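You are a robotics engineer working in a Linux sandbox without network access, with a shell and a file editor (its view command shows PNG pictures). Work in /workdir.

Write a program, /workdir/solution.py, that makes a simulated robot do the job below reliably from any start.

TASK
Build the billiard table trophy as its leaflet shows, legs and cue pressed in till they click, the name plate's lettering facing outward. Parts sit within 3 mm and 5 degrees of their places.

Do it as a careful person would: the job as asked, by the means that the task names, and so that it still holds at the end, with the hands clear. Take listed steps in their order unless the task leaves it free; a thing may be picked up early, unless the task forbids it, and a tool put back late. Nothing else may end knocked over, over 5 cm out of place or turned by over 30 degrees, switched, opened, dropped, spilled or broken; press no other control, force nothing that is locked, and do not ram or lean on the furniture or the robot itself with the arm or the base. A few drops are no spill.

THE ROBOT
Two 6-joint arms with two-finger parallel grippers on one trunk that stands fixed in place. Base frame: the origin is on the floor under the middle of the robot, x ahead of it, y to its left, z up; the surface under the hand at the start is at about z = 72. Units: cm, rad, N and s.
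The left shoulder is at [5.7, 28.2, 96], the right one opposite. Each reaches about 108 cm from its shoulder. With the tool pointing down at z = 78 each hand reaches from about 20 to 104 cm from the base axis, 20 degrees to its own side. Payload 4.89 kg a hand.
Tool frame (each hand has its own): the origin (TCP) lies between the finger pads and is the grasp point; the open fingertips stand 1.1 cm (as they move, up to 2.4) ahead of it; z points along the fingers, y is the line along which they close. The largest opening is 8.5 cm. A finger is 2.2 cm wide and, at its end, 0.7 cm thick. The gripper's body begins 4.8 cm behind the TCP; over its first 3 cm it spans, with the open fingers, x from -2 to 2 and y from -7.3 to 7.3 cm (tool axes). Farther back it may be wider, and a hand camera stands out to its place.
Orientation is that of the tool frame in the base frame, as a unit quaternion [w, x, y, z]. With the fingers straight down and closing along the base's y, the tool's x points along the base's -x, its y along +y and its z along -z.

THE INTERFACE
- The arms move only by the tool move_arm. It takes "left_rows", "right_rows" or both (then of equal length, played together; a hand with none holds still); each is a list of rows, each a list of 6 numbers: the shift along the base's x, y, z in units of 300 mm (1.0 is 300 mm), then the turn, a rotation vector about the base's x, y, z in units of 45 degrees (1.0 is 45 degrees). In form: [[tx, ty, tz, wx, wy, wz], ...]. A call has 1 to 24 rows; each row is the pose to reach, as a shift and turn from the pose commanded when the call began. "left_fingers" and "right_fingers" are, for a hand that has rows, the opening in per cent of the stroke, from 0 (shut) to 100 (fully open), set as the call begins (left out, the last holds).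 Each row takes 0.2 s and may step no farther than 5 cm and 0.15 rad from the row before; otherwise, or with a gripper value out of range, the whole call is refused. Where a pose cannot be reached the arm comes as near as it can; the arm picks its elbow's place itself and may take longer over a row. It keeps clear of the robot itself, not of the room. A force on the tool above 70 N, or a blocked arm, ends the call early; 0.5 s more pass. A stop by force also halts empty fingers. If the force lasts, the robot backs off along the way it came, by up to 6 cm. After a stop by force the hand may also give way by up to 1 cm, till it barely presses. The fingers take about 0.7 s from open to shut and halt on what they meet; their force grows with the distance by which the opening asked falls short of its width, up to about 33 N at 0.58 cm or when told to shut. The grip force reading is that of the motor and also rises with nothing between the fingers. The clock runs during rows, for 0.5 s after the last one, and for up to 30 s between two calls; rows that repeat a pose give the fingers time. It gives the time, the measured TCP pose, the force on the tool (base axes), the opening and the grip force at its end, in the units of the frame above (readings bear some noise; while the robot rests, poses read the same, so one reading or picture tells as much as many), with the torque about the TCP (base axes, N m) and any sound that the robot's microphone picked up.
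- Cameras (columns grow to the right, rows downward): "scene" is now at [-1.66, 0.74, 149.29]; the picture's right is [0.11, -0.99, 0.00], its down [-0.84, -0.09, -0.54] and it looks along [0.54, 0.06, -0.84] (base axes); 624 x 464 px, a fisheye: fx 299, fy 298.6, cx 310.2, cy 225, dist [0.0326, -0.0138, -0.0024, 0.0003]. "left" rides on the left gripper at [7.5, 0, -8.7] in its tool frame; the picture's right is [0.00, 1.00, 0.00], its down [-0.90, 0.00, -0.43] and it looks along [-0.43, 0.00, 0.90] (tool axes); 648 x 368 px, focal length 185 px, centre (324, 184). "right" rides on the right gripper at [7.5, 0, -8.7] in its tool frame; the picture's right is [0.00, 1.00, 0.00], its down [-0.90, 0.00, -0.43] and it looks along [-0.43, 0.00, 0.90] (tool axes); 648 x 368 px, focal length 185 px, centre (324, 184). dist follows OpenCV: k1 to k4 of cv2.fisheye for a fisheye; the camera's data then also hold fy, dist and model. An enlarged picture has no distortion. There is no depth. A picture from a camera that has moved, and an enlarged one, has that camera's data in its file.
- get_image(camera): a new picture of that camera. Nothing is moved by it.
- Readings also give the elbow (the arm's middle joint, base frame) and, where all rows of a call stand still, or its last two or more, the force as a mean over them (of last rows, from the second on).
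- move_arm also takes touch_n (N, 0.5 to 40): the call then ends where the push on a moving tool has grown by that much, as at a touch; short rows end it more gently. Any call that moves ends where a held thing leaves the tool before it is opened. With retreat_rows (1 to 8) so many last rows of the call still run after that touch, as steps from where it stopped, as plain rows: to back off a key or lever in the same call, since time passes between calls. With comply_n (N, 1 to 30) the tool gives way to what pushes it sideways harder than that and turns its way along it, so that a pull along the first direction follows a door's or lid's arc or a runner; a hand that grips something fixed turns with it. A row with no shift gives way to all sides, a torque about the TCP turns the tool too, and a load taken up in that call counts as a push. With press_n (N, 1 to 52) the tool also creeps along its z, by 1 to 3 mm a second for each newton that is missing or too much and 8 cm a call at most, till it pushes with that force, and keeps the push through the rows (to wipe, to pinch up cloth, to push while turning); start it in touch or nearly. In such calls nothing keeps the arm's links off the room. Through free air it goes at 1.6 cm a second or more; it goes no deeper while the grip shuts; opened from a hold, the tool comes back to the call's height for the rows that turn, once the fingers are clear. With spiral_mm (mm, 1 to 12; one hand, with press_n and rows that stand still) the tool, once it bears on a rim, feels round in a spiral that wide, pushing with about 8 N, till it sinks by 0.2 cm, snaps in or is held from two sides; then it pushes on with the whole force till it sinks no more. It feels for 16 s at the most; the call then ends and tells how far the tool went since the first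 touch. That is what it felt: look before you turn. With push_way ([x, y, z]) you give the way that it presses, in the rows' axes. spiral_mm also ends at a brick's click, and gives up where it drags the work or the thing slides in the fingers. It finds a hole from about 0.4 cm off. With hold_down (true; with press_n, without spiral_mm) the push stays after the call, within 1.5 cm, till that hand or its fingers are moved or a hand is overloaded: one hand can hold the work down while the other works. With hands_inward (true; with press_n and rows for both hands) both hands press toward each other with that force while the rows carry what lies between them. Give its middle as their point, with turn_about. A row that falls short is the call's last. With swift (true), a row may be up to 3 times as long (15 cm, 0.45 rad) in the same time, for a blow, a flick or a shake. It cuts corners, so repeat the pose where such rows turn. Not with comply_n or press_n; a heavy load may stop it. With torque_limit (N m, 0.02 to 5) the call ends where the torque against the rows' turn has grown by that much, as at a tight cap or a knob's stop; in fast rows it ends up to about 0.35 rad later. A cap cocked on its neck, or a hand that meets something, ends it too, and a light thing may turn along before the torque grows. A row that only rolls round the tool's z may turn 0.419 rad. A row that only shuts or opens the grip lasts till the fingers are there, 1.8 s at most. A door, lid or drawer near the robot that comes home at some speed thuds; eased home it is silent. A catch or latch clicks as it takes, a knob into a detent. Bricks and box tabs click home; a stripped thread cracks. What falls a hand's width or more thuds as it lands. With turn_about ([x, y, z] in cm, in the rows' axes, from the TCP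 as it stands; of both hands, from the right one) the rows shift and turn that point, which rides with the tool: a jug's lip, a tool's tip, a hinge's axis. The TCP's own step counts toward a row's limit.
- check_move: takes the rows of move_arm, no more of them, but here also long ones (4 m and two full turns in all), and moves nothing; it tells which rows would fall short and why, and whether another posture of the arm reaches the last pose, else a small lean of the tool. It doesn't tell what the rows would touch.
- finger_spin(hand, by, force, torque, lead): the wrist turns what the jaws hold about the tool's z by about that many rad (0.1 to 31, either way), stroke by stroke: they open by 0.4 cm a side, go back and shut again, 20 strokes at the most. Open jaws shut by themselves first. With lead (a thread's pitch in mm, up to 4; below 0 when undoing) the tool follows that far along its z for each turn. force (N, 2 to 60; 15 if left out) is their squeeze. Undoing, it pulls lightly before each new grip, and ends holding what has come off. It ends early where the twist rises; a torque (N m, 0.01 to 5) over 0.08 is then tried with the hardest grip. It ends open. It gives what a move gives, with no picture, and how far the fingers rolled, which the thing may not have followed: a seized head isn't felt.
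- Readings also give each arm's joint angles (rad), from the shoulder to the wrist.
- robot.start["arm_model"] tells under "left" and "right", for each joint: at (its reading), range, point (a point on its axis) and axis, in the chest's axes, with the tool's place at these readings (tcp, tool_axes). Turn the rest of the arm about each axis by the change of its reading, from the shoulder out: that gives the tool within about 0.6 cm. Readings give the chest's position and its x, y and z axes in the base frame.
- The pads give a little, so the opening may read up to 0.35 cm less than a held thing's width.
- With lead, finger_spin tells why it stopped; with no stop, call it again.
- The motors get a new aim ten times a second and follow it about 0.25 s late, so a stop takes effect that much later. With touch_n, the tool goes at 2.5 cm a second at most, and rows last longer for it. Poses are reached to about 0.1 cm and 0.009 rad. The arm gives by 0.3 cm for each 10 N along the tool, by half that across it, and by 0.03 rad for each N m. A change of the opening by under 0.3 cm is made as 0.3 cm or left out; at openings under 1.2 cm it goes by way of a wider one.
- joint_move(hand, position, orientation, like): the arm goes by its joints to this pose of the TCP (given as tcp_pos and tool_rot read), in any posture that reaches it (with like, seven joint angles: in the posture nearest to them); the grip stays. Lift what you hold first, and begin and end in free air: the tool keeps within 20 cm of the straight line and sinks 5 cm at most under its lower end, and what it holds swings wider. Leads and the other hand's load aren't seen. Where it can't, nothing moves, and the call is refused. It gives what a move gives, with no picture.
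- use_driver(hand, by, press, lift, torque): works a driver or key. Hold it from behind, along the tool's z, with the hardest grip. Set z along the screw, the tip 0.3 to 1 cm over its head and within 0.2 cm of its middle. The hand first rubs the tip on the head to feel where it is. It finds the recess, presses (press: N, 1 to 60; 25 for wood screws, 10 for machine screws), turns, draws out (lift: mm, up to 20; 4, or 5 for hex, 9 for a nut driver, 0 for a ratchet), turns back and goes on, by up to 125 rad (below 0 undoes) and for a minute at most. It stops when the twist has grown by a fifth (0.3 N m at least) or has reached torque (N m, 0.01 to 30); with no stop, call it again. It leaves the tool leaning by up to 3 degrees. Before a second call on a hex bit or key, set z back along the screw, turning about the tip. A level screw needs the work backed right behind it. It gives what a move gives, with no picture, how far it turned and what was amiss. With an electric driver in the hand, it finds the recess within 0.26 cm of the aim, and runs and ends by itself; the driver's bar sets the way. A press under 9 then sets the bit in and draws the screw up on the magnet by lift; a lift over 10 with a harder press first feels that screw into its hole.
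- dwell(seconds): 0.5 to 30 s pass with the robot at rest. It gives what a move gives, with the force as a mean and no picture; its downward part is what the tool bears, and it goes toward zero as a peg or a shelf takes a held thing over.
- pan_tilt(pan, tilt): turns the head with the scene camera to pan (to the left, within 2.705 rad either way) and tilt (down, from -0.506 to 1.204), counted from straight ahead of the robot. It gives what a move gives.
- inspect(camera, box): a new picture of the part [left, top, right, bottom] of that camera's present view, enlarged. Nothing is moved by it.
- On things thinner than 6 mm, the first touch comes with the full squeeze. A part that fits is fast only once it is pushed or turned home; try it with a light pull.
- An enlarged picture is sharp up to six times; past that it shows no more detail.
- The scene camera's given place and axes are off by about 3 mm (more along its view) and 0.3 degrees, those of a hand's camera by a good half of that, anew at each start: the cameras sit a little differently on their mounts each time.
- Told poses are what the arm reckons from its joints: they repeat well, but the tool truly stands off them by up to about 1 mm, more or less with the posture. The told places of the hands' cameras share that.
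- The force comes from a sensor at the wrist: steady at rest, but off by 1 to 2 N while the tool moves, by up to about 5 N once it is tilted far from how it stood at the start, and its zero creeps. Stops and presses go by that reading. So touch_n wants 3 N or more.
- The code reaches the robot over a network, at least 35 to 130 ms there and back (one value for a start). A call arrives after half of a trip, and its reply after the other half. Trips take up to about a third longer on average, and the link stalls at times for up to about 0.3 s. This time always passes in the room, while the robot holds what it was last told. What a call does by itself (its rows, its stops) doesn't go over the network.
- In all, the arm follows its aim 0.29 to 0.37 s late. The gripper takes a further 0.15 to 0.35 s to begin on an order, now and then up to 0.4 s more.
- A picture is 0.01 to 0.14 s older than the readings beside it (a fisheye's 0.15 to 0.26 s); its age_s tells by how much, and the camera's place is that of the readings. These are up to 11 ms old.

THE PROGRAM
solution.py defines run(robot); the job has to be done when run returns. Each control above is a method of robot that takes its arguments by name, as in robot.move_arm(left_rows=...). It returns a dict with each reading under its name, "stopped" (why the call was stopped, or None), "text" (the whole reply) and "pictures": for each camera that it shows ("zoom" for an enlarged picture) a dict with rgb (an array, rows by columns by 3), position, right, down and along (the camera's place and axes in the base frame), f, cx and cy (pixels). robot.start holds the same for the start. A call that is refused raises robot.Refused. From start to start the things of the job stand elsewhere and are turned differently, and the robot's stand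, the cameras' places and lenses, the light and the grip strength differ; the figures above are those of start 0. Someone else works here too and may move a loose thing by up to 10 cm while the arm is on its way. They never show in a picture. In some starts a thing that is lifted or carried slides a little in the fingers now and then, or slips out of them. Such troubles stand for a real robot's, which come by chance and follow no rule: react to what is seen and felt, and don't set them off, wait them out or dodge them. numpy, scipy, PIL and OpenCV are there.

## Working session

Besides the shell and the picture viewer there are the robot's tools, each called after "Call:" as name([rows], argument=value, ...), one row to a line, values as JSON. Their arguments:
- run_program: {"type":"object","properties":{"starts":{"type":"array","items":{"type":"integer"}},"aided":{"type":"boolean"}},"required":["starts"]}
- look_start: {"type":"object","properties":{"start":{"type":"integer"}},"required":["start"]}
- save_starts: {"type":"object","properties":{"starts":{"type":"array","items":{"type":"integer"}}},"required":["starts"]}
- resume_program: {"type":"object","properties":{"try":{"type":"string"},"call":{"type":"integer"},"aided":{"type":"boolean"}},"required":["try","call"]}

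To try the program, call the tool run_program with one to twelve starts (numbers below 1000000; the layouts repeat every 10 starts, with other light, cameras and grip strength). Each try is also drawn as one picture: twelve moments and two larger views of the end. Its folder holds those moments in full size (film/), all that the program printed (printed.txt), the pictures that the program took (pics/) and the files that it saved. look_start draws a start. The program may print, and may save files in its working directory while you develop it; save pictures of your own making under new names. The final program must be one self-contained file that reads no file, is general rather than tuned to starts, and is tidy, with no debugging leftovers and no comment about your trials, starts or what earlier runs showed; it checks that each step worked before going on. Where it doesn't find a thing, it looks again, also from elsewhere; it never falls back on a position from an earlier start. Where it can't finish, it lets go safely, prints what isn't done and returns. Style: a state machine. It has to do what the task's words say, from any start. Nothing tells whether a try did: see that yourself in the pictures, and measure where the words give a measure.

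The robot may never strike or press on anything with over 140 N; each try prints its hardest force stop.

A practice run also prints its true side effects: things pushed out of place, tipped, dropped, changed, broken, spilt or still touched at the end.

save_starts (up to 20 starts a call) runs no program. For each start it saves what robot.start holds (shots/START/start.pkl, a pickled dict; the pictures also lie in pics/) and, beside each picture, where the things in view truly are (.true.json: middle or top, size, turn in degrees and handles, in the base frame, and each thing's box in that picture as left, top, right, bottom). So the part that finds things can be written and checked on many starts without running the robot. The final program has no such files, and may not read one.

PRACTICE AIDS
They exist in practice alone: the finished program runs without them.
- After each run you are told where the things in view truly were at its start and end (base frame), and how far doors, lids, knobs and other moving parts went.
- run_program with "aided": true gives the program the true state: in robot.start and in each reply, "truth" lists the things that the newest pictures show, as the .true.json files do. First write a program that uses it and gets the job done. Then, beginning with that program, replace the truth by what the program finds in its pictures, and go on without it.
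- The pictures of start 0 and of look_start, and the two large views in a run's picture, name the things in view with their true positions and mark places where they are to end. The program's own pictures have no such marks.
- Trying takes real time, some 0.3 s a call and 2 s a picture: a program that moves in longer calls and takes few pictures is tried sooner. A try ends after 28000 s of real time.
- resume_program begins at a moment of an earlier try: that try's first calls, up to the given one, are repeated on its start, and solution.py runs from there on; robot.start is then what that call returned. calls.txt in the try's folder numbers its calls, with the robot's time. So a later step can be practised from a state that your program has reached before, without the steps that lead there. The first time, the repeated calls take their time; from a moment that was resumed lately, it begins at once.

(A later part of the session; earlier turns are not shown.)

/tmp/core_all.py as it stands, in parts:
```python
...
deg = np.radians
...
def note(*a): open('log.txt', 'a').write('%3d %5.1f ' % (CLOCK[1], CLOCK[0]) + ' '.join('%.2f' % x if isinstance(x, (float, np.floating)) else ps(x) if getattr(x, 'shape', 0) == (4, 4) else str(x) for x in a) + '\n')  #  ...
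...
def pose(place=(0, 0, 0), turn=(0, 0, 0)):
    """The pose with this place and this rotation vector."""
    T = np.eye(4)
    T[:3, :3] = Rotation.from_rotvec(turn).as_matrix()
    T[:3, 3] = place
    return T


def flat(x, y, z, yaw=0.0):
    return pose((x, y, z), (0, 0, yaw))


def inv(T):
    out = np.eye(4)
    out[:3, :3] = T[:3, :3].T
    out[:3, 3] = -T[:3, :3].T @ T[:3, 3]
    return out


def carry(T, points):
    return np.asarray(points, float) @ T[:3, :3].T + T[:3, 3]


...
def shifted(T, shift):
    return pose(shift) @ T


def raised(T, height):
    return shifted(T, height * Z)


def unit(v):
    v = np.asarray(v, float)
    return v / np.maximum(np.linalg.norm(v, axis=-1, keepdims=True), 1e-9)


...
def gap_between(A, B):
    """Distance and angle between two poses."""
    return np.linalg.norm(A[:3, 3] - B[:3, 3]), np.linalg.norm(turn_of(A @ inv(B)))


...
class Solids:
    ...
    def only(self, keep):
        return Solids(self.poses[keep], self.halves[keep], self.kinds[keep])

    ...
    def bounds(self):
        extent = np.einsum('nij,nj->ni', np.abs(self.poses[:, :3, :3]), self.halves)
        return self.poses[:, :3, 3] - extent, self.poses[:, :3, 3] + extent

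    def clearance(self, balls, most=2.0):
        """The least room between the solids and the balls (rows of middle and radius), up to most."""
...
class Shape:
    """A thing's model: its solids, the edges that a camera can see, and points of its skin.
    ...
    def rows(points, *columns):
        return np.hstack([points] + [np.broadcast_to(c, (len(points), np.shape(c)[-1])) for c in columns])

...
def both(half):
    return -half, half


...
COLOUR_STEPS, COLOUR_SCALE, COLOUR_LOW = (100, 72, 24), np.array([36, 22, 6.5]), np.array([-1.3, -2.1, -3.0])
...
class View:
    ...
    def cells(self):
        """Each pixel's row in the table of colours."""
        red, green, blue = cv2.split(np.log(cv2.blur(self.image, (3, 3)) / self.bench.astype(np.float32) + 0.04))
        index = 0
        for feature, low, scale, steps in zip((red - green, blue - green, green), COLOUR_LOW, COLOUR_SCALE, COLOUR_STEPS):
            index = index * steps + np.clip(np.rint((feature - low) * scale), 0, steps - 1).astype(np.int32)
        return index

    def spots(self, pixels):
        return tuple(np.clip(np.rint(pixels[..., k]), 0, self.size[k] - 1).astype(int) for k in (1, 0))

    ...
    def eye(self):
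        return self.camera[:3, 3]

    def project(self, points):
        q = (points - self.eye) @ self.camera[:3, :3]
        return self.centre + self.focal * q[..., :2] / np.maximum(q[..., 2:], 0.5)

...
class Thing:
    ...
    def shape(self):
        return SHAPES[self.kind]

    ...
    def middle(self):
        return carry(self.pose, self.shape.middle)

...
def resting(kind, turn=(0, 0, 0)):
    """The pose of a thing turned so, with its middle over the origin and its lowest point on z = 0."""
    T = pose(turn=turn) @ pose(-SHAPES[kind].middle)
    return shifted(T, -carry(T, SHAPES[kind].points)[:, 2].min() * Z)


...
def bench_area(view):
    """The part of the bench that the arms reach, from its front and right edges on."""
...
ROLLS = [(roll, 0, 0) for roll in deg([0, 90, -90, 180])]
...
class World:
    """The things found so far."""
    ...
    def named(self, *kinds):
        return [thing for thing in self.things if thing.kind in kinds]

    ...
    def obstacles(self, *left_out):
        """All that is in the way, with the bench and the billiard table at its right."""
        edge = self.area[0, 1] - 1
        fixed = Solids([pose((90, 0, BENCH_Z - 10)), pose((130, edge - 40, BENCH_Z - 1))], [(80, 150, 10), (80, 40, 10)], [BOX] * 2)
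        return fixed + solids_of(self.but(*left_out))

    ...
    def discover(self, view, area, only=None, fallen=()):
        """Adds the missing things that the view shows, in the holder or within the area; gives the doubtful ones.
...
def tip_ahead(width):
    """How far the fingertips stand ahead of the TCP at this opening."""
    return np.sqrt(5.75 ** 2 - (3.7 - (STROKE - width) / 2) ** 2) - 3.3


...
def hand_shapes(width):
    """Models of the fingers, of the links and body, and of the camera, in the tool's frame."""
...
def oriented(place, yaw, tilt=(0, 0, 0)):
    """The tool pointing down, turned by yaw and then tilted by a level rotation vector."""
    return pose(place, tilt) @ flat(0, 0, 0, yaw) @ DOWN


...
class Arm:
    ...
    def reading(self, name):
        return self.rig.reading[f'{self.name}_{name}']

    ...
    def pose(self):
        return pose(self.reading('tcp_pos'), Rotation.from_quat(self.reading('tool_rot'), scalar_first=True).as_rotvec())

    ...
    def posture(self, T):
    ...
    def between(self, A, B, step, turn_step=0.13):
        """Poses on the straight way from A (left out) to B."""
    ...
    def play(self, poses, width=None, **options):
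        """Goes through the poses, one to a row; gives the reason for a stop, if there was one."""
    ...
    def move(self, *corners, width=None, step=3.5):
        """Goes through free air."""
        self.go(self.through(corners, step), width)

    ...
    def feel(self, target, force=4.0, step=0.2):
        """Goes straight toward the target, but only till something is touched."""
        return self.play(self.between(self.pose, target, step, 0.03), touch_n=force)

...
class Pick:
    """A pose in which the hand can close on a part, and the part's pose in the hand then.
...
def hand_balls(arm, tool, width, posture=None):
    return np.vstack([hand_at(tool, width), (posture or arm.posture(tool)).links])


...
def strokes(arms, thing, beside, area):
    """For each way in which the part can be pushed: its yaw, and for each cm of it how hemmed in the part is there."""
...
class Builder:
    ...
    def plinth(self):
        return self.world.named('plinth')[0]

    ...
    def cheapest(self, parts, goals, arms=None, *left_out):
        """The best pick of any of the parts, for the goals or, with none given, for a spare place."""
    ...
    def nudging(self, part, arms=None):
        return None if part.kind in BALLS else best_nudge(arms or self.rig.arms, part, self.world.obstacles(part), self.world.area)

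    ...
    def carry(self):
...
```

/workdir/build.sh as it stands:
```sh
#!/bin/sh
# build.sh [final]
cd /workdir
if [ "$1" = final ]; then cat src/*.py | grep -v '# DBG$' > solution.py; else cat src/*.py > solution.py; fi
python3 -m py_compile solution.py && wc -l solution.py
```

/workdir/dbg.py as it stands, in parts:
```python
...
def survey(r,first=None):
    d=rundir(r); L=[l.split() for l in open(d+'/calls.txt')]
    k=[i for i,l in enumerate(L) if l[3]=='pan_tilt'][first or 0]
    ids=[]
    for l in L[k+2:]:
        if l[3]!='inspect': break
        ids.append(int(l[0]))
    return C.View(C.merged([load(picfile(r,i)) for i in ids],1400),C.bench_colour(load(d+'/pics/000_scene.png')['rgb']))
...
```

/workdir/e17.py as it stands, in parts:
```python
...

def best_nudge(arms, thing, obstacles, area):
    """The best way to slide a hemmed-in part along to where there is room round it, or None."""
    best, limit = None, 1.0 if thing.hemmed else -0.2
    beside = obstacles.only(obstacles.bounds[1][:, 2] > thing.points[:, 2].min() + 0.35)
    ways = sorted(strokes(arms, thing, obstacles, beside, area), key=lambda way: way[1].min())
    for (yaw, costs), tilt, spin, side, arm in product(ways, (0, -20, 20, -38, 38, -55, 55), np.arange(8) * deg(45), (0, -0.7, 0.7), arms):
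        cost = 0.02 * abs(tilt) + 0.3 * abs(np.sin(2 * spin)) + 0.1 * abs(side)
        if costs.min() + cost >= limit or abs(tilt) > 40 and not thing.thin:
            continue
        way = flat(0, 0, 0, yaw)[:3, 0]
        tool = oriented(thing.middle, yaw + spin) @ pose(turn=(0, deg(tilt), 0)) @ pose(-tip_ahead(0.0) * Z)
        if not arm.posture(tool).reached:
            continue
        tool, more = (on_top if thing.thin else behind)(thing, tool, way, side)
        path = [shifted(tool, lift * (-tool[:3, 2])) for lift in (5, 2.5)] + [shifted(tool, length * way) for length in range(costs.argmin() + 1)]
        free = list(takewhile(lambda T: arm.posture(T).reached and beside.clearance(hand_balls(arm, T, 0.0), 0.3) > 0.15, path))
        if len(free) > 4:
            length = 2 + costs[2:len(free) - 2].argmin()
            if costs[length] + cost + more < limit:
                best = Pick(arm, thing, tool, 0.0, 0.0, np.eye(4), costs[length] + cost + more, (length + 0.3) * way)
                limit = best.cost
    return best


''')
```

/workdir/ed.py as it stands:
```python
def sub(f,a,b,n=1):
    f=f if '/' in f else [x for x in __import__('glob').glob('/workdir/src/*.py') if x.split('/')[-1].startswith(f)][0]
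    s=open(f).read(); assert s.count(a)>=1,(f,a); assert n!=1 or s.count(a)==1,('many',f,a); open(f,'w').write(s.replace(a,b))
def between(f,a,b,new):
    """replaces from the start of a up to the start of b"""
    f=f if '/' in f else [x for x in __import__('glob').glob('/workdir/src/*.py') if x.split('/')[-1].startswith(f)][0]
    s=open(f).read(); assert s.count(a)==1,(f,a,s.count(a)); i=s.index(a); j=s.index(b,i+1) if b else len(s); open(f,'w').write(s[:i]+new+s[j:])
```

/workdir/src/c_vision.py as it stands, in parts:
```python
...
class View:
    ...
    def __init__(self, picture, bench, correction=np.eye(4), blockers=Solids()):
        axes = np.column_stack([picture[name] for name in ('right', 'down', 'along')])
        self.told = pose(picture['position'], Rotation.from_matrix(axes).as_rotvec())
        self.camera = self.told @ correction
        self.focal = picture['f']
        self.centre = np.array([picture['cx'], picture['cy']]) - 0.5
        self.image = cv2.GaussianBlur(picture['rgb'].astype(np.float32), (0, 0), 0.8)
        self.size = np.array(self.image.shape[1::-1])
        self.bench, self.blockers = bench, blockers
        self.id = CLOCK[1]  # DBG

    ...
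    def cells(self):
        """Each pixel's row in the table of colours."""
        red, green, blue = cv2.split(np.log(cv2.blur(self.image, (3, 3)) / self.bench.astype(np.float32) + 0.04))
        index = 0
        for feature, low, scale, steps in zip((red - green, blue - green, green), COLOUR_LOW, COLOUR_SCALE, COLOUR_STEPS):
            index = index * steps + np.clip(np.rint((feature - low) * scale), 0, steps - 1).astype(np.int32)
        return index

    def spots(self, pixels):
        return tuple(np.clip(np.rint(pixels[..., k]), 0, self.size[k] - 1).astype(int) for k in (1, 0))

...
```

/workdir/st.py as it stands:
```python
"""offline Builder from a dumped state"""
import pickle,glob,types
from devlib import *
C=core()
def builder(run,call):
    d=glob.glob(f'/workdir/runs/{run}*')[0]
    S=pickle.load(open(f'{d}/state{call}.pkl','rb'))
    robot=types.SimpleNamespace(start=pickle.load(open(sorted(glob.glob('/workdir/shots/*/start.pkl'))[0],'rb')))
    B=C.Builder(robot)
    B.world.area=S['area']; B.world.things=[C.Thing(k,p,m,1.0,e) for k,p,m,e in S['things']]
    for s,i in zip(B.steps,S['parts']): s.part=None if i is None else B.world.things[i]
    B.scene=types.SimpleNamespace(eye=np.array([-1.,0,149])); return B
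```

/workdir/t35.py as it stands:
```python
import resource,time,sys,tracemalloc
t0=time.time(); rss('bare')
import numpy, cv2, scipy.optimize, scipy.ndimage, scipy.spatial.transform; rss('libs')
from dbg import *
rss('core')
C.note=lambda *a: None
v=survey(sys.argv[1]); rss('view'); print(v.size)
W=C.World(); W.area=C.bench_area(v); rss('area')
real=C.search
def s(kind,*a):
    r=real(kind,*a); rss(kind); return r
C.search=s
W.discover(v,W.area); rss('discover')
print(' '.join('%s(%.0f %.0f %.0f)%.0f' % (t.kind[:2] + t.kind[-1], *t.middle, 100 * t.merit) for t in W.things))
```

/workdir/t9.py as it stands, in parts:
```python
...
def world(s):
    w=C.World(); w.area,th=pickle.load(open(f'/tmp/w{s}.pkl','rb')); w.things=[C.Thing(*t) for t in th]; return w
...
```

```bash
cd /workdir; python3 - <<'EOF'
s=open('e17.py').read()
i=s.index("def best_nudge(arms, thing, obstacles, area):"); 
s=s[:i]+'''def best_nudge(arms, thing, obstacles, area):
    """The best way to slide a hemmed-in part along to where there is room round it, or None."""
    def free(arm, tool):
        return arm.posture(tool).reached and beside.clearance(hand_balls(arm, tool, 0.0), 0.3) > 0.15

    def supported(tool):
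        return not thing.thin or obstacles.clearance(Shape.rows(lowest_tip(tool)[None] - 0.8 * Z, [0])) < -0.25

    best, limit = None, 1.0 if thing.hemmed else -0.2
    beside = obstacles.only(obstacles.bounds[1][:, 2] > thing.points[:, 2].min() + 0.35)
    ways = sorted(strokes(arms, thing, beside, area), key=lambda way: way[1].min())
    tilts = (0, -20, 20, -38, 38) + both(55) * thing.thin
    for (yaw, costs), tilt, spin, side, arm in product(ways, tilts, np.arange(8) * deg(45), (0, -0.7, 0.7), arms):
        way, cost = flat(0, 0, 0, yaw)[:3, 0], 0.02 * abs(tilt) + 0.3 * abs(np.sin(2 * spin)) + 0.1 * abs(side)
        if costs.min() + cost >= limit:
            continue
        tool = oriented(thing.middle, yaw + spin) @ pose(turn=(0, deg(tilt), 0)) @ pose(-tip_ahead(0.0) * Z)
        if not arm.posture(tool).reached:
            continue
        tool, awkward = (on_top if thing.thin else behind)(thing, tool, way, side)
        pick = Pick(arm, thing, tool, 0.0, 0.0, np.eye(4), cost + awkward, way)
        if all(free(arm, pick.backed(distance)) for distance in (5, 2.5)):
            path = (shifted(tool, length * way) for length in range(costs.argmin() + 1))
            count = len(list(takewhile(lambda T: supported(T) and free(arm, T), path)))
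            if count > 2 and pick.cost + costs[2:count].min() < limit:
                pick.cost, pick.stroke = pick.cost + costs[2:count].min(), (2.3 + costs[2:count].argmin()) * way
                best, limit = pick, pick.cost
    return best


\'\'\')
sub('g',"""    tips, ahead = carry(tool, hand_shapes(0.0)[0].points), thing.points @ way
""","""    ahead = thing.points @ way
""")
sub('g',"shifted(tool, spot - tips[tips[:, 2] < tips[:, 2].min() + 0.01].mean(0)), 0.0","shifted(tool, spot - lowest_tip(tool)), 0.0")
sub('g',"def behind(thing, tool, way, side):",\'\'\'def lowest_tip(tool):
    """The middle of the lowest edge or face of the shut fingers."""
    points = carry(tool, hand_shapes(0.0)[0].points)
    return points[points[:, 2] < points[:, 2].min() + 0.01].mean(0)


def behind(thing, tool, way, side):\'\'\')
sub('g',"(thing.points[:, 2].min() + 0.3 - carry(tool, fingers)[:, 2].min()) * Z","(thing.points[:, 2].min() + 0.3 - lowest_tip(tool)[2]) * Z")
sub('g',"""        closing = self.tool[:3, 1]
        return shifted(self.tool, distance * unit(Z - closing * closing[2]))
""","""        closing, along = self.tool[:3, 1:3].T
        return shifted(self.tool, distance * (-along if self.drags else unit(Z - closing * closing[2])))
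""")
sub('g',"""    def backed(self, distance):
        \\"\\"\\"The tool's pose so far back on the way in: upward, but keeping the part between the fingers.\\"\\"\\"
""","""    @property
    def drags(self):
        return self.stroke is not None and self.thing.thin

    def backed(self, distance):
        \\"\\"\\"The tool's pose so far back on the way in: upward, but keeping the part between the fingers.\\"\\"\\"
""")
sub('g',"With a stroke, the fingers are shut and push the part along that way instead.","With a stroke, the fingers are shut and push the part along that way instead, or drag it if it is thin.")
sub('d',"""    @property
    def toppled(self):""","""    @property
    def thin(self):
        return self.kind == 'plate' and bool(abs(self.pose[2, 1]) > 0.995)

    @property
    def toppled(self):""")
between('i',"        if not arm.feel(pick.tool):\\n            arm.feel(shifted(pick.tool, pick.stroke), 10, 0.3)","        self.world.things.remove(part)\\n        self.spots = [part.middle + gone]",\'\'\'        if pick.drags:
            if arm.feel(pick.backed(-0.5)) and gap_between(arm.pose, pick.tool)[0] < 0.5:
                arm.play(arm.between(arm.pose, shifted(arm.pose, pick.stroke), 0.3), press_n=6.0, push_way=[0, 0, -1])
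        elif not arm.feel(pick.tool):
            arm.feel(shifted(pick.tool, pick.stroke), 10, 0.3)
        gone = (arm.pose[:3, 3] - pick.tool[:3, 3]) * [1, 1, 0]
        note('  nudged', gone, arm.pose[2, 3] - pick.tool[2, 3], arm.reading('ft_force'))  # DBG
        clear = raised(arm.pose, 0.6) if pick.drags else shifted(arm.pose, -0.4 * gone / max(np.linalg.norm(gone), 0.4))
        arm.move(clear, shifted(clear, (pick.backed(5) - pick.tool)[:3, 3]), step=0.6)
\'\'\')
sub('i',"self.spots = [part.middle + gone]","self.spots = [part.middle + gone, part.middle]")
'''
open('e17.py','w').write(s)
EOF
python3 e17.py && ./build.sh
cat > t37.py <<'EOF'
"""plans for a plate lying on the plinth"""
from st import *
import time,sys
C.note=lambda *a:None
B=builder('029_start47',646)
p=B.world.named('plate')[0]
for x,y,yaw in [(0,-4.7,0),(0,-6,0),(3,-4.7,0),(5,-6,0),(-5,-6,0),(0,-3.5,0),(0,-5,90),(2,-2,90),(0,-2,0),(0,-6,30),(-3,-5.3,20),(6,-6.5,10),(10,2,90),(-10,0,80),(-3,-7,45)]:
    p.pose=B.plinth.pose@C.flat(x,y,2.6,C.deg(yaw))@C.resting('plate',C.ROLLS[2]); p.exact=True
    room=B.world.obstacles(p).only(B.world.obstacles(p).bounds[1][:,2]>75.2).clearance(C.Shape.rows(p.points+.5*C.Z,[0]))
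    t=time.time(); k=B.cheapest([p],None); t1=time.time()-t
    out='(%s %s %s) room %.1f: '%(x,y,yaw,room)
    if k: 
        c=C.carry(C.inv(p.pose),C.carry(k.tool,[(a,0,C.tip_ahead(k.width)) for a in (-1.1,1.1)])); c=c[np.argmax(c[:,1])]
        out+='grip %s w%.1f tilt %.0f cost %.1f corner %s (%.1fs)'%(k.arm.name,k.width,np.degrees(np.arccos(-k.tool[2,2])),k.cost,c.round(2),t1)
    else:
        t=time.time(); k=B.nudging(p)
        out+='nudge '+('%s tilt %.0f cost %.1f stroke %s at %s'%(k.arm.name,np.degrees(np.arccos(-k.tool[2,2])),k.cost,(k.stroke@B.plinth.pose[:3,:3]).round(1),C.carry(C.inv(B.plinth.pose),C.lowest_tip(k.tool)).round(1)) if k else 'none')+' (%.1f+%.1fs)'%(t1,time.time()-t)
    print(out,flush=True)
EOF
timeout 550 python3 t37.py
```

```text
2511 solution.py
(0 -4.7 0) room 1.7: grip right w8.0 tilt 48 cost 7.2 corner [0.   0.21 0.76] (0.7s)
(0 -6 0) room 1.9: grip right w8.0 tilt 36 cost 6.5 corner [0.   0.21 1.19] (0.8s)
(3 -4.7 0) room -0.1: grip right w8.0 tilt 48 cost 7.5 corner [0.   0.21 0.76] (0.3s)
(5 -6 0) room 0.2: nudge left tilt 55 cost -2.1 stroke [-1.2 -2.  -0. ] at [ 4.8 -6.1  2.9] (0.2+2.4s)
(-5 -6 0) room 0.2: grip right w8.0 tilt 36 cost 6.6 corner [-0.    0.21  1.19] (0.9s)
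(0 -3.5 0) room 1.7: nudge left tilt 55 cost -3.2 stroke [ 0.  -4.3 -0. ] at [-0.  -3.6  2.9] (0.3+2.2s)
(0 -5 90) room 2.0: grip right w3.8 tilt 0 cost 4.7 corner [-0.1   0.21  1.89] (0.1s)
(2 -2 90) room 1.8: nudge left tilt 55 cost -1.8 stroke [-2.7 -4.6 -0. ] at [ 1.3 -3.6  2.9] (0.3+1.8s)
(0 -2 0) room 1.7: nudge left tilt 55 cost -0.9 stroke [ 0.  -4.3 -0. ] at [-0.1 -3.3  2.9] (0.3+2.0s)
(0 -6 30) room 2.0: nudge left tilt 20 cost -1.4 stroke [-1.2 -2.  -0. ] at [-0.1 -6.2  2.9] (0.3+2.9s)
(-3 -5.3 20) room 0.6: nudge left tilt 38 cost -3.7 stroke [ 1.6 -2.9 -0. ] at [-2.8 -5.3  2.9] (0.3+2.6s)
(6 -6.5 10) room -0.2: nudge left tilt 20 cost -2.1 stroke [-6.3 -0.  -0. ] at [ 2.9 -6.1  2.9] (0.2+2.0s)
(10 2 90) room 0.6: grip right w8.0 tilt 48 cost 7.0 corner [0.   0.21 0.76] (0.5s)
(-10 0 80) room 1.1: nudge left tilt 38 cost -1.1 stroke [-1.7 -2.8 -0. ] at [-10.1  -0.2   2.9] (0.3+4.5s)
(-3 -7 45) room 2.0: nudge left tilt 20 cost -0.8 stroke [ 2.8 -1.7  0. ] at [-0.2 -6.2  2.9] (0.3+2.9s)
```

```bash
cd /workdir; timeout 280 python3 t35.py 029_start38 2>&1 | cut -c1-700
python3 - <<'EOF'
from ed import *
sub('c',"""        self.image = cv2.GaussianBlur(picture['rgb'].astype(np.float32), (0, 0), 0.8)
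""","""        self.image = picture['rgb'].astype(np.float32)
        cv2.GaussianBlur(self.image, (0, 0), 0.8, self.image)
""")
between('c',"        red, green, blue = cv2.split(","    def spots(","""        cells = np.zeros(self.image.shape[:2], np.int32)
        for top in range(0, len(cells), 128):
            band, first = cells[top:top + 128], max(top - 1, 0)
            smooth = cv2.blur(self.image[first:top + 129], (3, 3))[top - first:][:128]
            red, green, blue = cv2.split(np.log(smooth / self.bench.astype(np.float32) + 0.04))
            for feature, low, scale, steps in zip((red - green, blue - green, green), COLOUR_LOW, COLOUR_SCALE, COLOUR_STEPS):
                band[:] = band * steps + np.clip(np.rint((feature - low) * scale), 0, steps - 1)
        return cells

""")
EOF
./build.sh; timeout 280 python3 t35.py 029_start38 2>&1 | cut -c1-700
```

```text
bare 12 MB peak 12 now 0.0
libs 90 MB peak 90 now 0.3
core 137 MB peak 126 now 0.5
view 311 MB peak 212 now 0.9
[2642 2642]
area 491 MB peak 332 now 1.2
plinth 491 MB peak 333 now 5.3
holder 491 MB peak 333 now 9.3
leaflet 491 MB peak 333 now 10.5
score board 491 MB peak 333 now 11.3
bar 491 MB peak 333 now 12.9
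abacus 491 MB peak 333 now 14.2
middle slate 491 MB peak 333 now 14.9
end slate 491 MB peak 333 now 15.9
beam 491 MB peak 333 now 17.7
long rail 491 MB peak 333 now 22.5
short rail 491 MB peak 333 now 26.0
leg 491 MB peak 333 now 30.2
cue 491 MB peak 334 now 43.7
plate 491 MB peak 334 now 45.3
white ball 491 MB peak 334 now 45.8
red ball 491 MB peak 334 now 46.0
yellow ball 491 MB peak 334 now 46.3
white bead 491 MB peak 334 now 46.6
red bead 491 MB peak 334 now 46.7
yellow bead 491 MB peak 334 now 47.0
nut 491 MB peak 334 now 47.2
discover 491 MB peak 334 now 47.3
plh(68 5 73)86 hor(73 29 73)91 let(104 4 85)65 let(102 72 85)55 scd(83 48 80)43 bar(75 48 73)93 abs(70 71 81)42 ene(85 -9 72)97 ene(86 16 72)94 mie(85 5 72)85 bem(53 -8 74)92 bem(54 -20 74)86 lol(67 -19 73)90 lol(73 -18 73)87 shl(97 -22 73)85 shl(84 -27 73)71 leg(50 10 73)78 leg(51 17 73)78 leg(59 20 73)72 leg(90 27 73)70 cue(85 34 80)84 ple(80 27 74)80 rel(84 2 74)98 yel(79 44 73)92 nut(68 48 73)87 nut(68 55 73)86 red(61 48 73)86 yed(61 55 73)85 yed(61 41 73)79 whl(53 39 73)70
2515 solution.py
bare 12 MB peak 12 now 0.0
libs 90 MB peak 90 now 0.3
core 138 MB peak 127 now 0.5
view 231 MB peak 212 now 0.7
[2642 2642]
area 247 MB peak 247 now 0.8
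plinth 261 MB peak 261 now 5.2
holder 261 MB peak 261 now 9.3
leaflet 261 MB peak 261 now 10.5
score board 261 MB peak 261 now 11.4
bar 261 MB peak 261 now 13.0
abacus 264 MB peak 264 now 14.5
middle slate 264 MB peak 264 now 15.3
end slate 264 MB peak 264 now 16.3
beam 264 MB peak 264 now 18.3
long rail 264 MB peak 264 now 23.0
short rail 264 MB peak 264 now 26.3
leg 264 MB peak 264 now 30.2
cue 317 MB peak 262 now 43.2
plate 317 MB peak 262 now 44.5
white ball 317 MB peak 299 now 45.0
red ball 317 MB peak 299 now 45.3
yellow ball 317 MB peak 299 now 45.5
white bead 317 MB peak 299 now 45.8
red bead 317 MB peak 299 now 46.0
yellow bead 317 MB peak 299 now 46.2
nut 317 MB peak 299 now 46.5
discover 317 MB peak 299 now 46.5
plh(68 5 73)86 hor(73 29 73)91 let(104 4 85)65 let(102 72 85)55 scd(83 48 80)43 bar(75 48 73)93 abs(70 71 81)42 ene(85 -9 72)97 ene(86 16 72)94 mie(85 5 72)85 bem(53 -8 74)92 bem(54 -20 74)86 lol(67 -19 73)90 lol(73 -18 73)87 shl(97 -22 73)85 shl(84 -27 73)71 leg(50 10 73)78 leg(51 17 73)78 leg(59 20 73)72 leg(90 27 73)70 cue(85 34 80)84 ple(80 27 74)80 rel(84 2 74)98 yel(79 44 73)92 nut(68 48 73)87 nut(68 55 73)86 red(61 48 73)86 yed(61 55 73)85 yed(61 41 73)79 whl(53 39 73)70
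```

```bash
cd /workdir; awk '/CHOOSE white ball/{f=1} /CHOOSE red ball/{exit} f{print}' runs/029_start38/log.txt | cut -c1-200 | head -90
```

```text
454 708.1 == CHOOSE white ball
454 708.1   pick left white ball (53.37 38.85 74.97 | 180.0 0.0 90.0) cost 3.78
454 708.1 == APPROACH 
458 723.9   near white ball (53.45 38.77 73.10 | -0.0 0.0 0.0) merit 0.78 moved [ 0.08 -0.08  0.01]
458 723.9   pick (53.45 38.77 74.98 | 180.0 0.0 90.0) cost 3.78 open 3.10 None
458 723.9 == GRASP 
464 737.1     touch  [0.8, -0.6, 0.0] [0.05, 0.08, 0.01]
464 737.1   short (-0.00 0.08 -0.69 | -0.1 0.1 -0.0)
465 739.2 !! no grip
465 739.2 == STUDY 
469 747.8   studied 0.70 0.72
469 747.8   rested (53.47 38.75 73.08 | -6.7 -13.6 0.8) 0.72
469 747.8   study white ball (53.46 38.75 73.09 | -0.0 -0.0 0.0) 0.70 moved [ 0.01 -0.02 -0.01] 0.00
469 747.8 == CHOOSE white ball
469 747.8   pick left white ball (53.46 38.75 74.97 | 180.0 0.0 -90.0) cost 3.78
469 747.8 == APPROACH 
473 762.7   near white ball (53.50 38.76 73.09 | -0.0 -0.0 0.3) merit 0.67 moved [ 0.04  0.01 -0.  ]
473 762.7   pick (53.50 38.76 74.96 | -180.0 0.0 -90.0) cost 3.78 open 3.10 None
473 762.7 == GRASP 
479 775.8     touch  [-0.1, -0.9, 3.3] [0.01, -0.04, 0.01]
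479 775.8   short (-0.02 0.02 -0.71 | -0.0 0.0 -0.3)
480 777.9 !! no grip
480 777.9 == STUDY 
484 787.7   studied 0.67 0.70
484 787.7   rested (53.48 38.77 73.15 | -6.7 -13.6 1.1) 0.70
484 787.7   study white ball (53.47 38.76 73.19 | -0.0 -0.0 0.3) 0.67 moved [-0.03  0.    0.1 ] 0.00
484 787.7 == CHOOSE white ball
484 787.7   pick left white ball (53.47 38.76 75.07 | 180.0 0.0 135.0) cost 3.78
484 787.7 == APPROACH 
487 799.2   near white ball (53.44 38.80 73.19 | -0.0 -0.0 0.3) merit 0.69 moved [-0.04  0.04 -0.01]
487 799.2   pick (53.44 38.80 75.06 | 180.0 0.0 135.0) cost 3.78 open 3.10 None
487 799.2 == GRASP 
493 812.9     touch  [0.5, -0.2, 0.0] [0.0, 0.05, 0.03]
493 812.9   short (0.03 0.00 -0.62 | -0.2 -0.2 -0.2)
494 815.0 !! no grip
494 815.0 == STUDY 
498 822.4   studied 0.64 0.66
498 822.4   rested (53.46 38.77 73.09 | -13.2 -7.5 1.2) 0.68
498 822.4   study white ball (53.46 38.76 73.14 | -0.0 -0.0 0.3) 0.64 moved [ 0.02 -0.03 -0.04] 0.00
498 822.4 == CHOOSE white ball
498 822.4   pick left white ball (53.46 38.76 75.02 | 180.0 0.0 -45.0) cost 3.78
498 822.4 == APPROACH 
502 838.9   near white ball (53.50 38.76 73.14 | -0.0 -0.0 0.6) merit 0.66 moved [ 0.04  0.   -0.  ]
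502 838.9   pick (53.50 38.76 75.01 | 180.0 0.0 -45.0) cost 3.78 open 3.10 None
502 838.9 == GRASP 
505 849.0     touch  [1.1, -0.6, 0.1] [0.06, 0.13, 0.02]
505 849.0   short (0.02 -0.02 -0.66 | 0.1 0.1 -0.1)
506 851.1 !! no grip
506 851.1 == STUDY 
510 860.3   studied 0.67 0.71
510 860.3   rested (53.47 38.75 73.07 | -13.2 -7.5 1.5) 0.73
510 860.3   study white ball (53.47 38.75 73.08 | -0.0 -0.0 0.6) 0.67 moved [-0.03 -0.01 -0.06] 0.00
510 860.3 == CHOOSE white ball
510 860.3   pick left white ball (53.47 38.75 74.95 | 180.0 0.0 180.0) cost 3.78
510 860.3 == APPROACH 
513 872.4   near white ball (53.48 38.74 73.08 | -0.0 -0.0 0.6) merit 0.86 moved [ 0.01 -0.01  0.  ]
513 872.4   pick (53.48 38.74 74.95 | 180.0 0.0 180.0) cost 3.78 open 3.10 None
513 872.4 == GRASP 
519 885.4     touch  [0.6, 0.2, -0.1] [-0.07, 0.05, 0.02]
519 885.4   short (-0.08 -0.04 -0.72 | 0.2 0.0 -0.0)
520 887.5 !! no grip
520 887.5 == STUDY 
524 894.5   studied 0.69 0.72
524 894.5   rested (53.48 38.77 73.07 | -6.7 -13.6 1.4) 0.75
524 894.5   study white ball (53.48 38.77 73.07 | -0.0 -0.0 0.6) 0.69 moved [ 0.01  0.02 -0.01] 0.00
524 894.5 == CHOOSE white ball
524 894.5   pick left white ball (53.48 38.77 74.94 | 180.0 0.0 -135.0) cost 3.78
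524 894.5 == APPROACH 
528 908.0   near white ball (53.51 38.77 73.07 | -0.0 -0.0 0.6) merit 0.76 moved [0.02 0.   0.  ]
528 908.0   pick (53.51 38.77 74.94 | 180.0 0.0 -135.0) cost 3.78 open 3.10 None
528 908.0 == GRASP 
533 919.0   there 0.69 1.00 [0.01 0.   0.01]
534 920.6   down (-0.02 -0.05 0.00 | -0.0 -0.3 -0.3) width 2.21 2.20 41.70 [1.1, -0.5, 0.2]
535 922.8 == CARRY 
536 922.8   held 0 [0.61 0.6  0.6 ] (0.02 -0.09 0.01 | 0.0 0.0 -0.0)
536 922.8   place (71.08 9.57 83.80 | -180.0 0.0 -180.0) drop 0.55 cost 3.75
538 931.8 == ALIGN 
539 931.8   held 0 [0.75 0.75 0.75] (-0.05 -0.01 -0.04 | 0.0 -0.0 -0.0)
540 931.8   work q 0.83 moved (0.11 0.04 0.03 | 0.0 0.0 -0.0)
545 938.7   aligned [-0.    0.    1.36]
545 938.7 == INSERT 
546 940.4   insert 4.00 left 0.08 [-0.04  0.    0.63] [0.5, -0.8, 0.0]
547 940.4   held 0 [0.62 0.63 0.62] (0.01 0.01 0.01 | -0.0 0.0 0.0)
548 940.4   work q 0.79 moved (-0.00 0.01 -0.02 | 0.0 -0.0 -0.0)
548 940.4   gauged [-0.06  0.01  0.64]
548 940.4 == RELEASE 
550 945.0 == CHECK 
553 946.7   work q 0.80 moved (-0.01 -0.02 0.01 | -0.0 0.0 0.0)
553 946.7   placed (-0.02 0.07 0.00 | -0.0 -0.0 -0.0) merit 0.80 [0.07 0.02 0.  ]
```

```bash
cd /workdir; echo "029_start47 676 1" > resume.txt; ls runs/029_start47/*.pkl | tr '\n' ' '; sed -n 676,678p runs/029_start47/calls.txt | cut -c1-200
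```

```text
runs/029_start47/fits.pkl runs/029_start47/start.pkl runs/029_start47/state1018.pkl runs/029_start47/state1029.pkl runs/029_start47/state103.pkl runs/029_start47/state1033.pkl runs/029_start47/state1055.pkl runs/029_start47/state1066.pkl runs/029_start47/state107.pkl runs/029_start47/state1070.pkl runs/029_start47/state1093.pkl runs/029_start47/state1108.pkl runs/029_start47/state1119.pkl runs/029_start47/state1134.pkl runs/029_start47/state1139.pkl runs/029_start47/state1164.pkl runs/029_start47/state1179.pkl runs/029_start47/state1183.pkl runs/029_start47/state1203.pkl runs/029_start47/state144.pkl runs/029_start47/state168.pkl runs/029_start47/state172.pkl runs/029_start47/state216.pkl runs/029_start47/state235.pkl runs/029_start47/state239.pkl runs/029_start47/state28.pkl runs/029_start47/state281.pkl runs/029_start47/state305.pkl runs/029_start47/state328.pkl runs/029_start47/state357.pkl runs/029_start47/state387.pkl runs/029_start47/state418.pkl runs/029_start47/state447.pkl runs/029_start47/state471.pkl runs/029_start47/state502.pkl runs/029_start47/state529.pkl runs/029_start47/state555.pkl runs/029_start47/state583.pkl runs/029_start47/state612.pkl runs/029_start47/state646.pkl runs/029_start47/state672.pkl runs/029_start47/state676.pkl runs/029_start47/state69.pkl runs/029_start47/state699.pkl runs/029_start47/state713.pkl runs/029_start47/state727.pkl runs/029_start47/state74.pkl runs/029_start47/state741.pkl runs/029_start47/state756.pkl runs/029_start47/state767.pkl runs/029_start47/state771.pkl runs/029_start47/state797.pkl runs/029_start47/state808.pkl runs/029_start47/state812.pkl runs/029_start47/state835.pkl runs/029_start47/state851.pkl runs/029_start47/state866.pkl runs/029_start47/state880.pkl runs/029_start47/state895.pkl runs/029_start47/state906.pkl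 runs/029_start47/state910.pkl runs/029_start47/state933.pkl runs/029_start47/state948.pkl runs/029_start47/state962.pkl runs/029_start47/state973.pkl runs/029_start47/state988.pkl runs/029_start47/state992.pkl 676 1093.0 s inspect
677 1106.2 s move_arm
678 1111.8 s move_arm
```

```bash
cd /workdir; cat pv.py; python3 pv.py 029_start38 457 458 468 469 533 536
```

```text
"""pv.py RUN call call ... : montage of the program's pictures -> /tmp/m.png (sN = N-th survey overview)"""
import sys
from dbg import picfile,rundir
from PIL import Image,ImageDraw
r=sys.argv[1]; ims=[]
for c in sys.argv[2:]:
    im=Image.open(picfile(r,int(c))).convert('RGB')
    if im.height>400: im=im.crop((0,100,624,468))
    ImageDraw.Draw(im).text((3,3),c,fill=(0,255,0)); ims.append(im)
cols=2; M=Image.new('RGB',(648*cols,368*((len(ims)+1)//cols)))
for k,i in enumerate(ims): M.paste(i,((k%cols)*648,(k//cols)*368))
M.save('/tmp/m.png')Traceback (most recent call last):
  File "/workdir/pv.py", line 7, in <module>
    im=Image.open(picfile(r,int(c))).convert('RGB')
                  ~~~~~~~^^^^^^^^^^
  File "/workdir/dbg.py", line 16, in picfile
    return fs[ids.index(call)-len(ids)]
              ~~~~~~~~~^^^^^^
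ValueError: 468 is not in list
```

View /tmp/m.png

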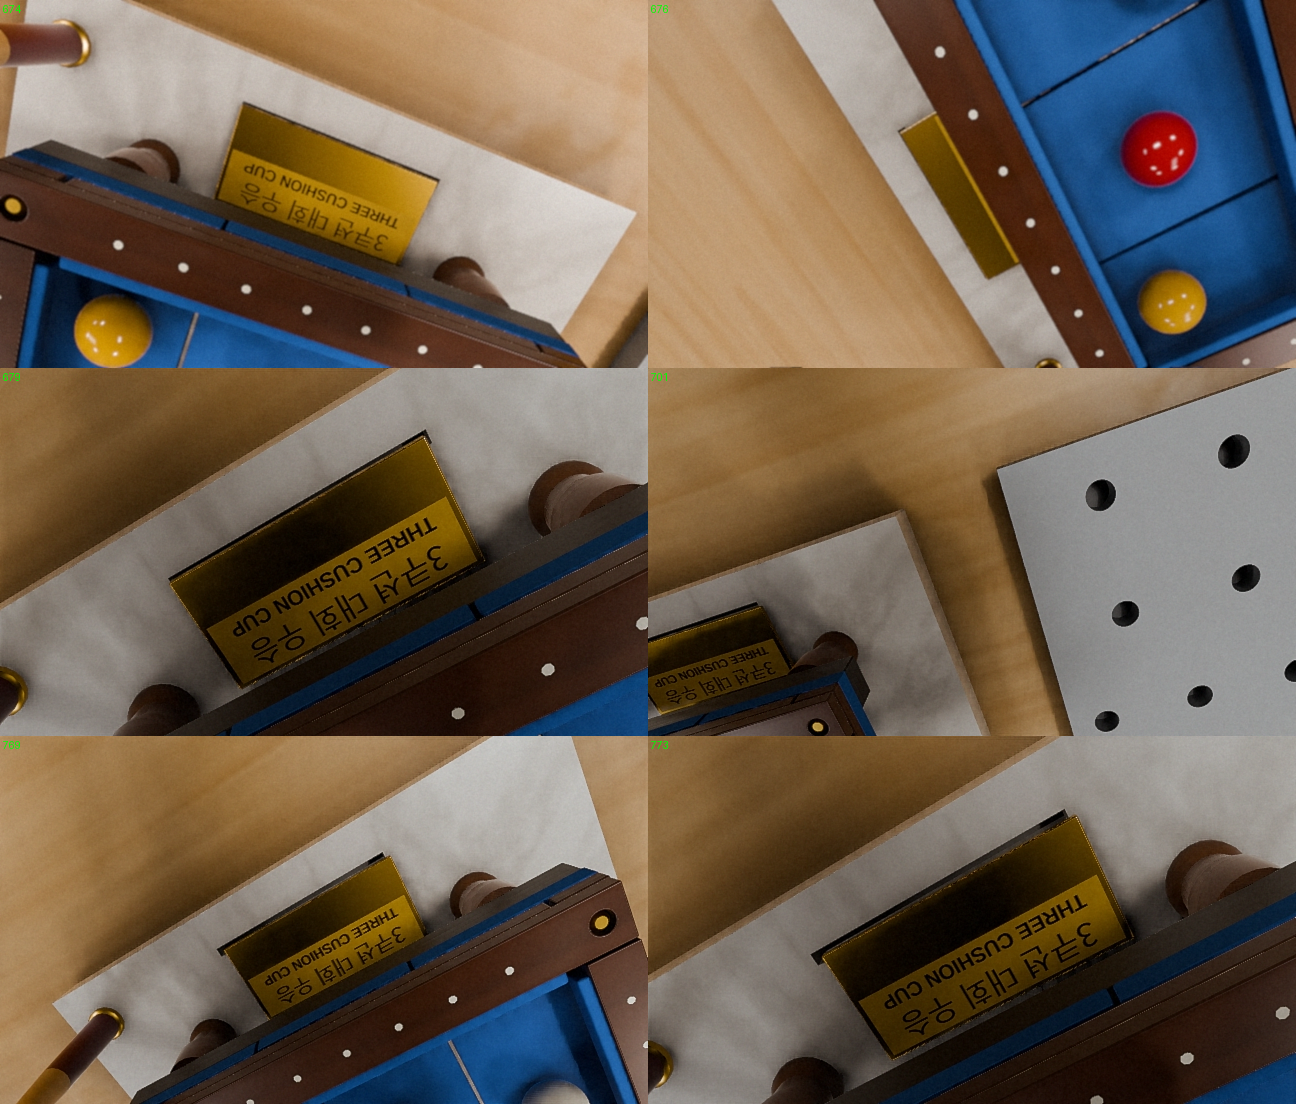

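```bash
cd /workdir; python3 pv.py 029_start38 457 458 467 469 533 536
```

```text
(no output)
```

View /tmp/m.png

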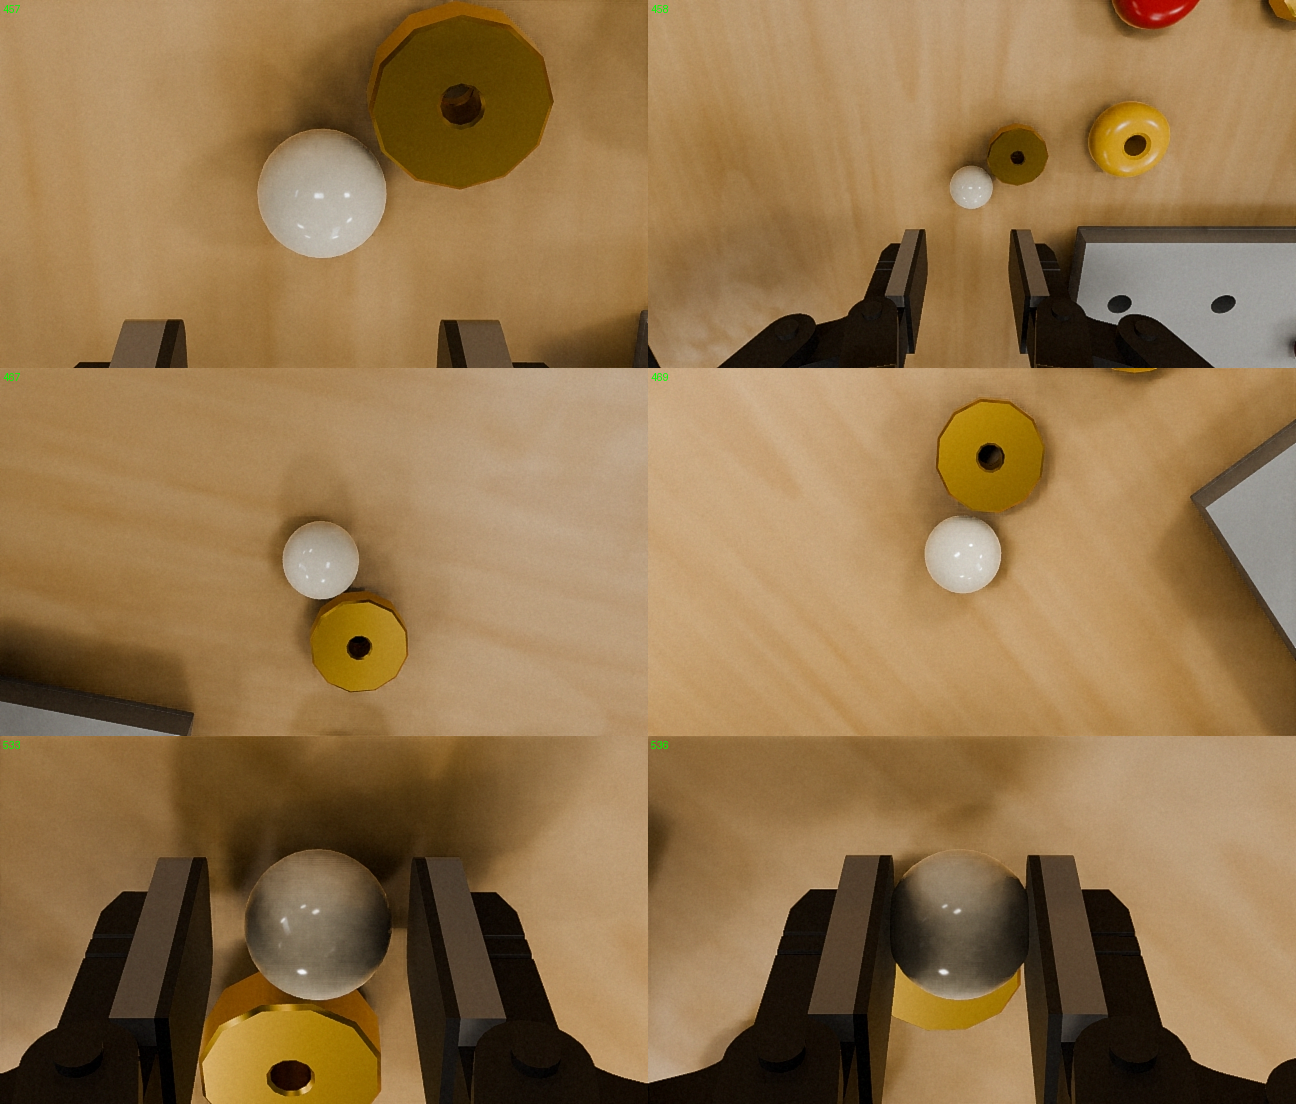

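```bash
cd /workdir; cat > t38.py <<'EOF'
from dbg import *
import sys
C.note=lambda *a: None
v=survey('029_start38')
W=C.World(); W.area=C.bench_area(v)
d=W.discover(v,np.array([(45.,30.),(75.,62.)]),only=['nut'])
for t in W.things: print('sure',t.kind,t.middle.round(1),round(t.merit,2))
for t in d[:12]: print('doubt',t.kind,t.middle.round(1),round(t.merit,2))
p=v.project(np.array([60,47,72.])).astype(int)
from PIL import Image
Image.fromarray(v.image[p[1]-250:p[1]+250,p[0]-350:p[0]+350].astype(np.uint8)).save('/tmp/m.png')
EOF
python3 t38.py; grep -i -E "nut|bead|knob|cap" runs/029_start38/*.txt | head -5 | cut -c1-600; for r in runs/02[79]*; do echo $r $(head -2 $r/log.txt | tail -1 | grep -oE "(nut|whd|red|yed)\([0-9 -]*\)[0-9]*" | tr '\n' ' '); done
```

```text
sure nut [67.7 48.1 72.5] 0.87
sure nut [67.7 54.8 72.5] 0.86
sure red bead [61.1 48.  72.9] 0.86
sure yellow bead [61.  54.6 72.9] 0.85
sure yellow bead [61.  41.2 72.9] 0.8
sure white ball [53.4 38.7 73.1] 0.7
doubt nut [55.9 40.5 72.5] 0.55
doubt yellow ball [67.  46.6 73.1] 0.44
doubt yellow ball [67.  46.6 73.1] 0.43
doubt yellow ball [66.5 53.7 73.1] 0.43
doubt yellow ball [51.2 37.6 73.1] 0.37
doubt yellow ball [55.7 40.7 73.1] 0.35
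doubt yellow ball [66.6 53.5 73.1] 0.33
doubt yellow ball [72.  37.2 73.1] 0.28
doubt yellow ball [58.6 34.  73.1] 0.19
doubt nut [73.2 37.8 72.5] 0.16
doubt white bead [65.9 60.6 72.9] 0.15
doubt white bead [67.1 60.4 72.9] 0.14
runs/029_start38/log.txt: 11  10.6    plh(68 5 73)86 hor(73 29 73)91 let(104 4 85)65 let(102 72 85)55 scd(83 48 80)43 bar(75 48 73)93 abs(70 71 81)42 ene(85 -9 72)97 ene(86 16 72)94 mie(85 5 72)85 bem(53 -8 74)92 bem(54 -20 74)86 lol(67 -19 73)90 lol(73 -18 73)87 shl(97 -22 73)85 shl(84 -27 73)71 leg(50 10 73)78 leg(51 17 73)78 leg(59 20 73)72 leg(90 27 73)70 cue(85 34 80)84 ple(80 27 74)80 rel(84 2 74)98 yel(79 44 73)92 nut(68 48 73)87 nut(68 55 73)86 red(61 48 73)86 yed(61 55 73)85 yed(61 41 73)79 whl(53 39 73)70
runs/027_start25 yed(70 59 73)90 nut(76 60 73)88 yed(70 46 73)88 nut(77 46 72)86 nut(77 53 72)84 red(70 53 73)81
runs/027_start26 nut(67 50 73)87 yed(60 50 73)86 nut(67 36 72)85 nut(67 43 72)84 yed(60 36 73)82 red(60 43 73)77
runs/027_start27 nut(68 45 73)88 nut(68 39 73)82 red(61 39 73)82 yed(61 45 73)78 yed(61 32 73)74 red(82 78 73)70 whd(75 78 73)62
runs/027_start28 red(61 49 73)87 nut(68 56 73)85 nut(68 49 73)83 yed(61 55 73)82 yed(61 42 73)79 nut(56 41 72)56
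runs/027_start29 nut(78 55 73)87 red(71 48 73)73
runs/027_start31 red(62 48 73)86 nut(69 42 73)84 nut(69 55 73)81 nut(69 48 73)81 yed(62 41 73)77 yed(62 55 73)76
runs/027_start32 yed(48 39 73)86 nut(62 43 72)83 red(56 43 73)74
runs/027_start33 yed(61 55 73)86 nut(68 42 72)86 nut(68 55 73)86 yed(61 42 73)85 nut(68 48 73)84 red(61 48 73)83
runs/027_start34 yed(66 49 73)90 nut(73 36 72)88 nut(73 50 72)87 yed(66 36 73)85 nut(73 43 73)85 red(66 43 73)81
runs/027_start40 nut(69 54 73)82 red(62 54 73)82 nut(69 61 73)80 nut(69 47 73)76
runs/029_start35 nut(77 60 73)88 nut(77 54 72)87 yed(71 47 73)85 red(71 53 73)80
runs/029_start36 yed(61 50 73)85 nut(68 50 73)84 nut(68 44 73)84 yed(61 37 73)83 nut(68 37 73)82 red(61 43 73)82
runs/029_start37
runs/029_start38 nut(68 48 73)87 nut(68 55 73)86 red(61 48 73)86 yed(61 55 73)85 yed(61 41 73)79
runs/029_start39 yed(71 55 73)89 nut(77 55 72)88 yed(71 41 73)87 nut(77 48 72)87 red(71 48 73)76
runs/029_start41 yed(62 41 73)85 nut(68 48 73)85 yed(62 55 73)84 red(62 48 73)84 nut(68 55 72)83 nut(68 41 73)82
runs/029_start42 nut(63 51 73)86 yed(48 39 73)86 yed(56 50 73)85 red(56 44 73)82 nut(63 44 72)82 nut(63 37 73)79
runs/029_start43 nut(68 55 73)86 yed(61 54 73)85 nut(68 41 72)85 red(61 48 73)84 yed(61 41 73)84 nut(68 48 73)83
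runs/029_start44 nut(74 44 73)87 red(67 43 73)86 nut(74 50 73)85 yed(67 50 73)80 yed(67 37 73)76
runs/029_start45 nut(78 60 73)88 nut(78 47 72)87 nut(78 53 73)85 yed(71 46 73)83 yed(71 60 73)83 red(71 53 73)81
runs/029_start46 nut(68 50 73)85 nut(68 43 73)85 red(61 43 73)83 yed(61 36 73)82 yed(61 50 73)82
runs/029_start47 nut(68 45 72)88 nut(68 31 73)84 yed(61 31 73)84 nut(68 38 72)83 yed(61 45 73)82 red(62 38 73)77 red(82 77 73)71 whd(75 77 73)69
```

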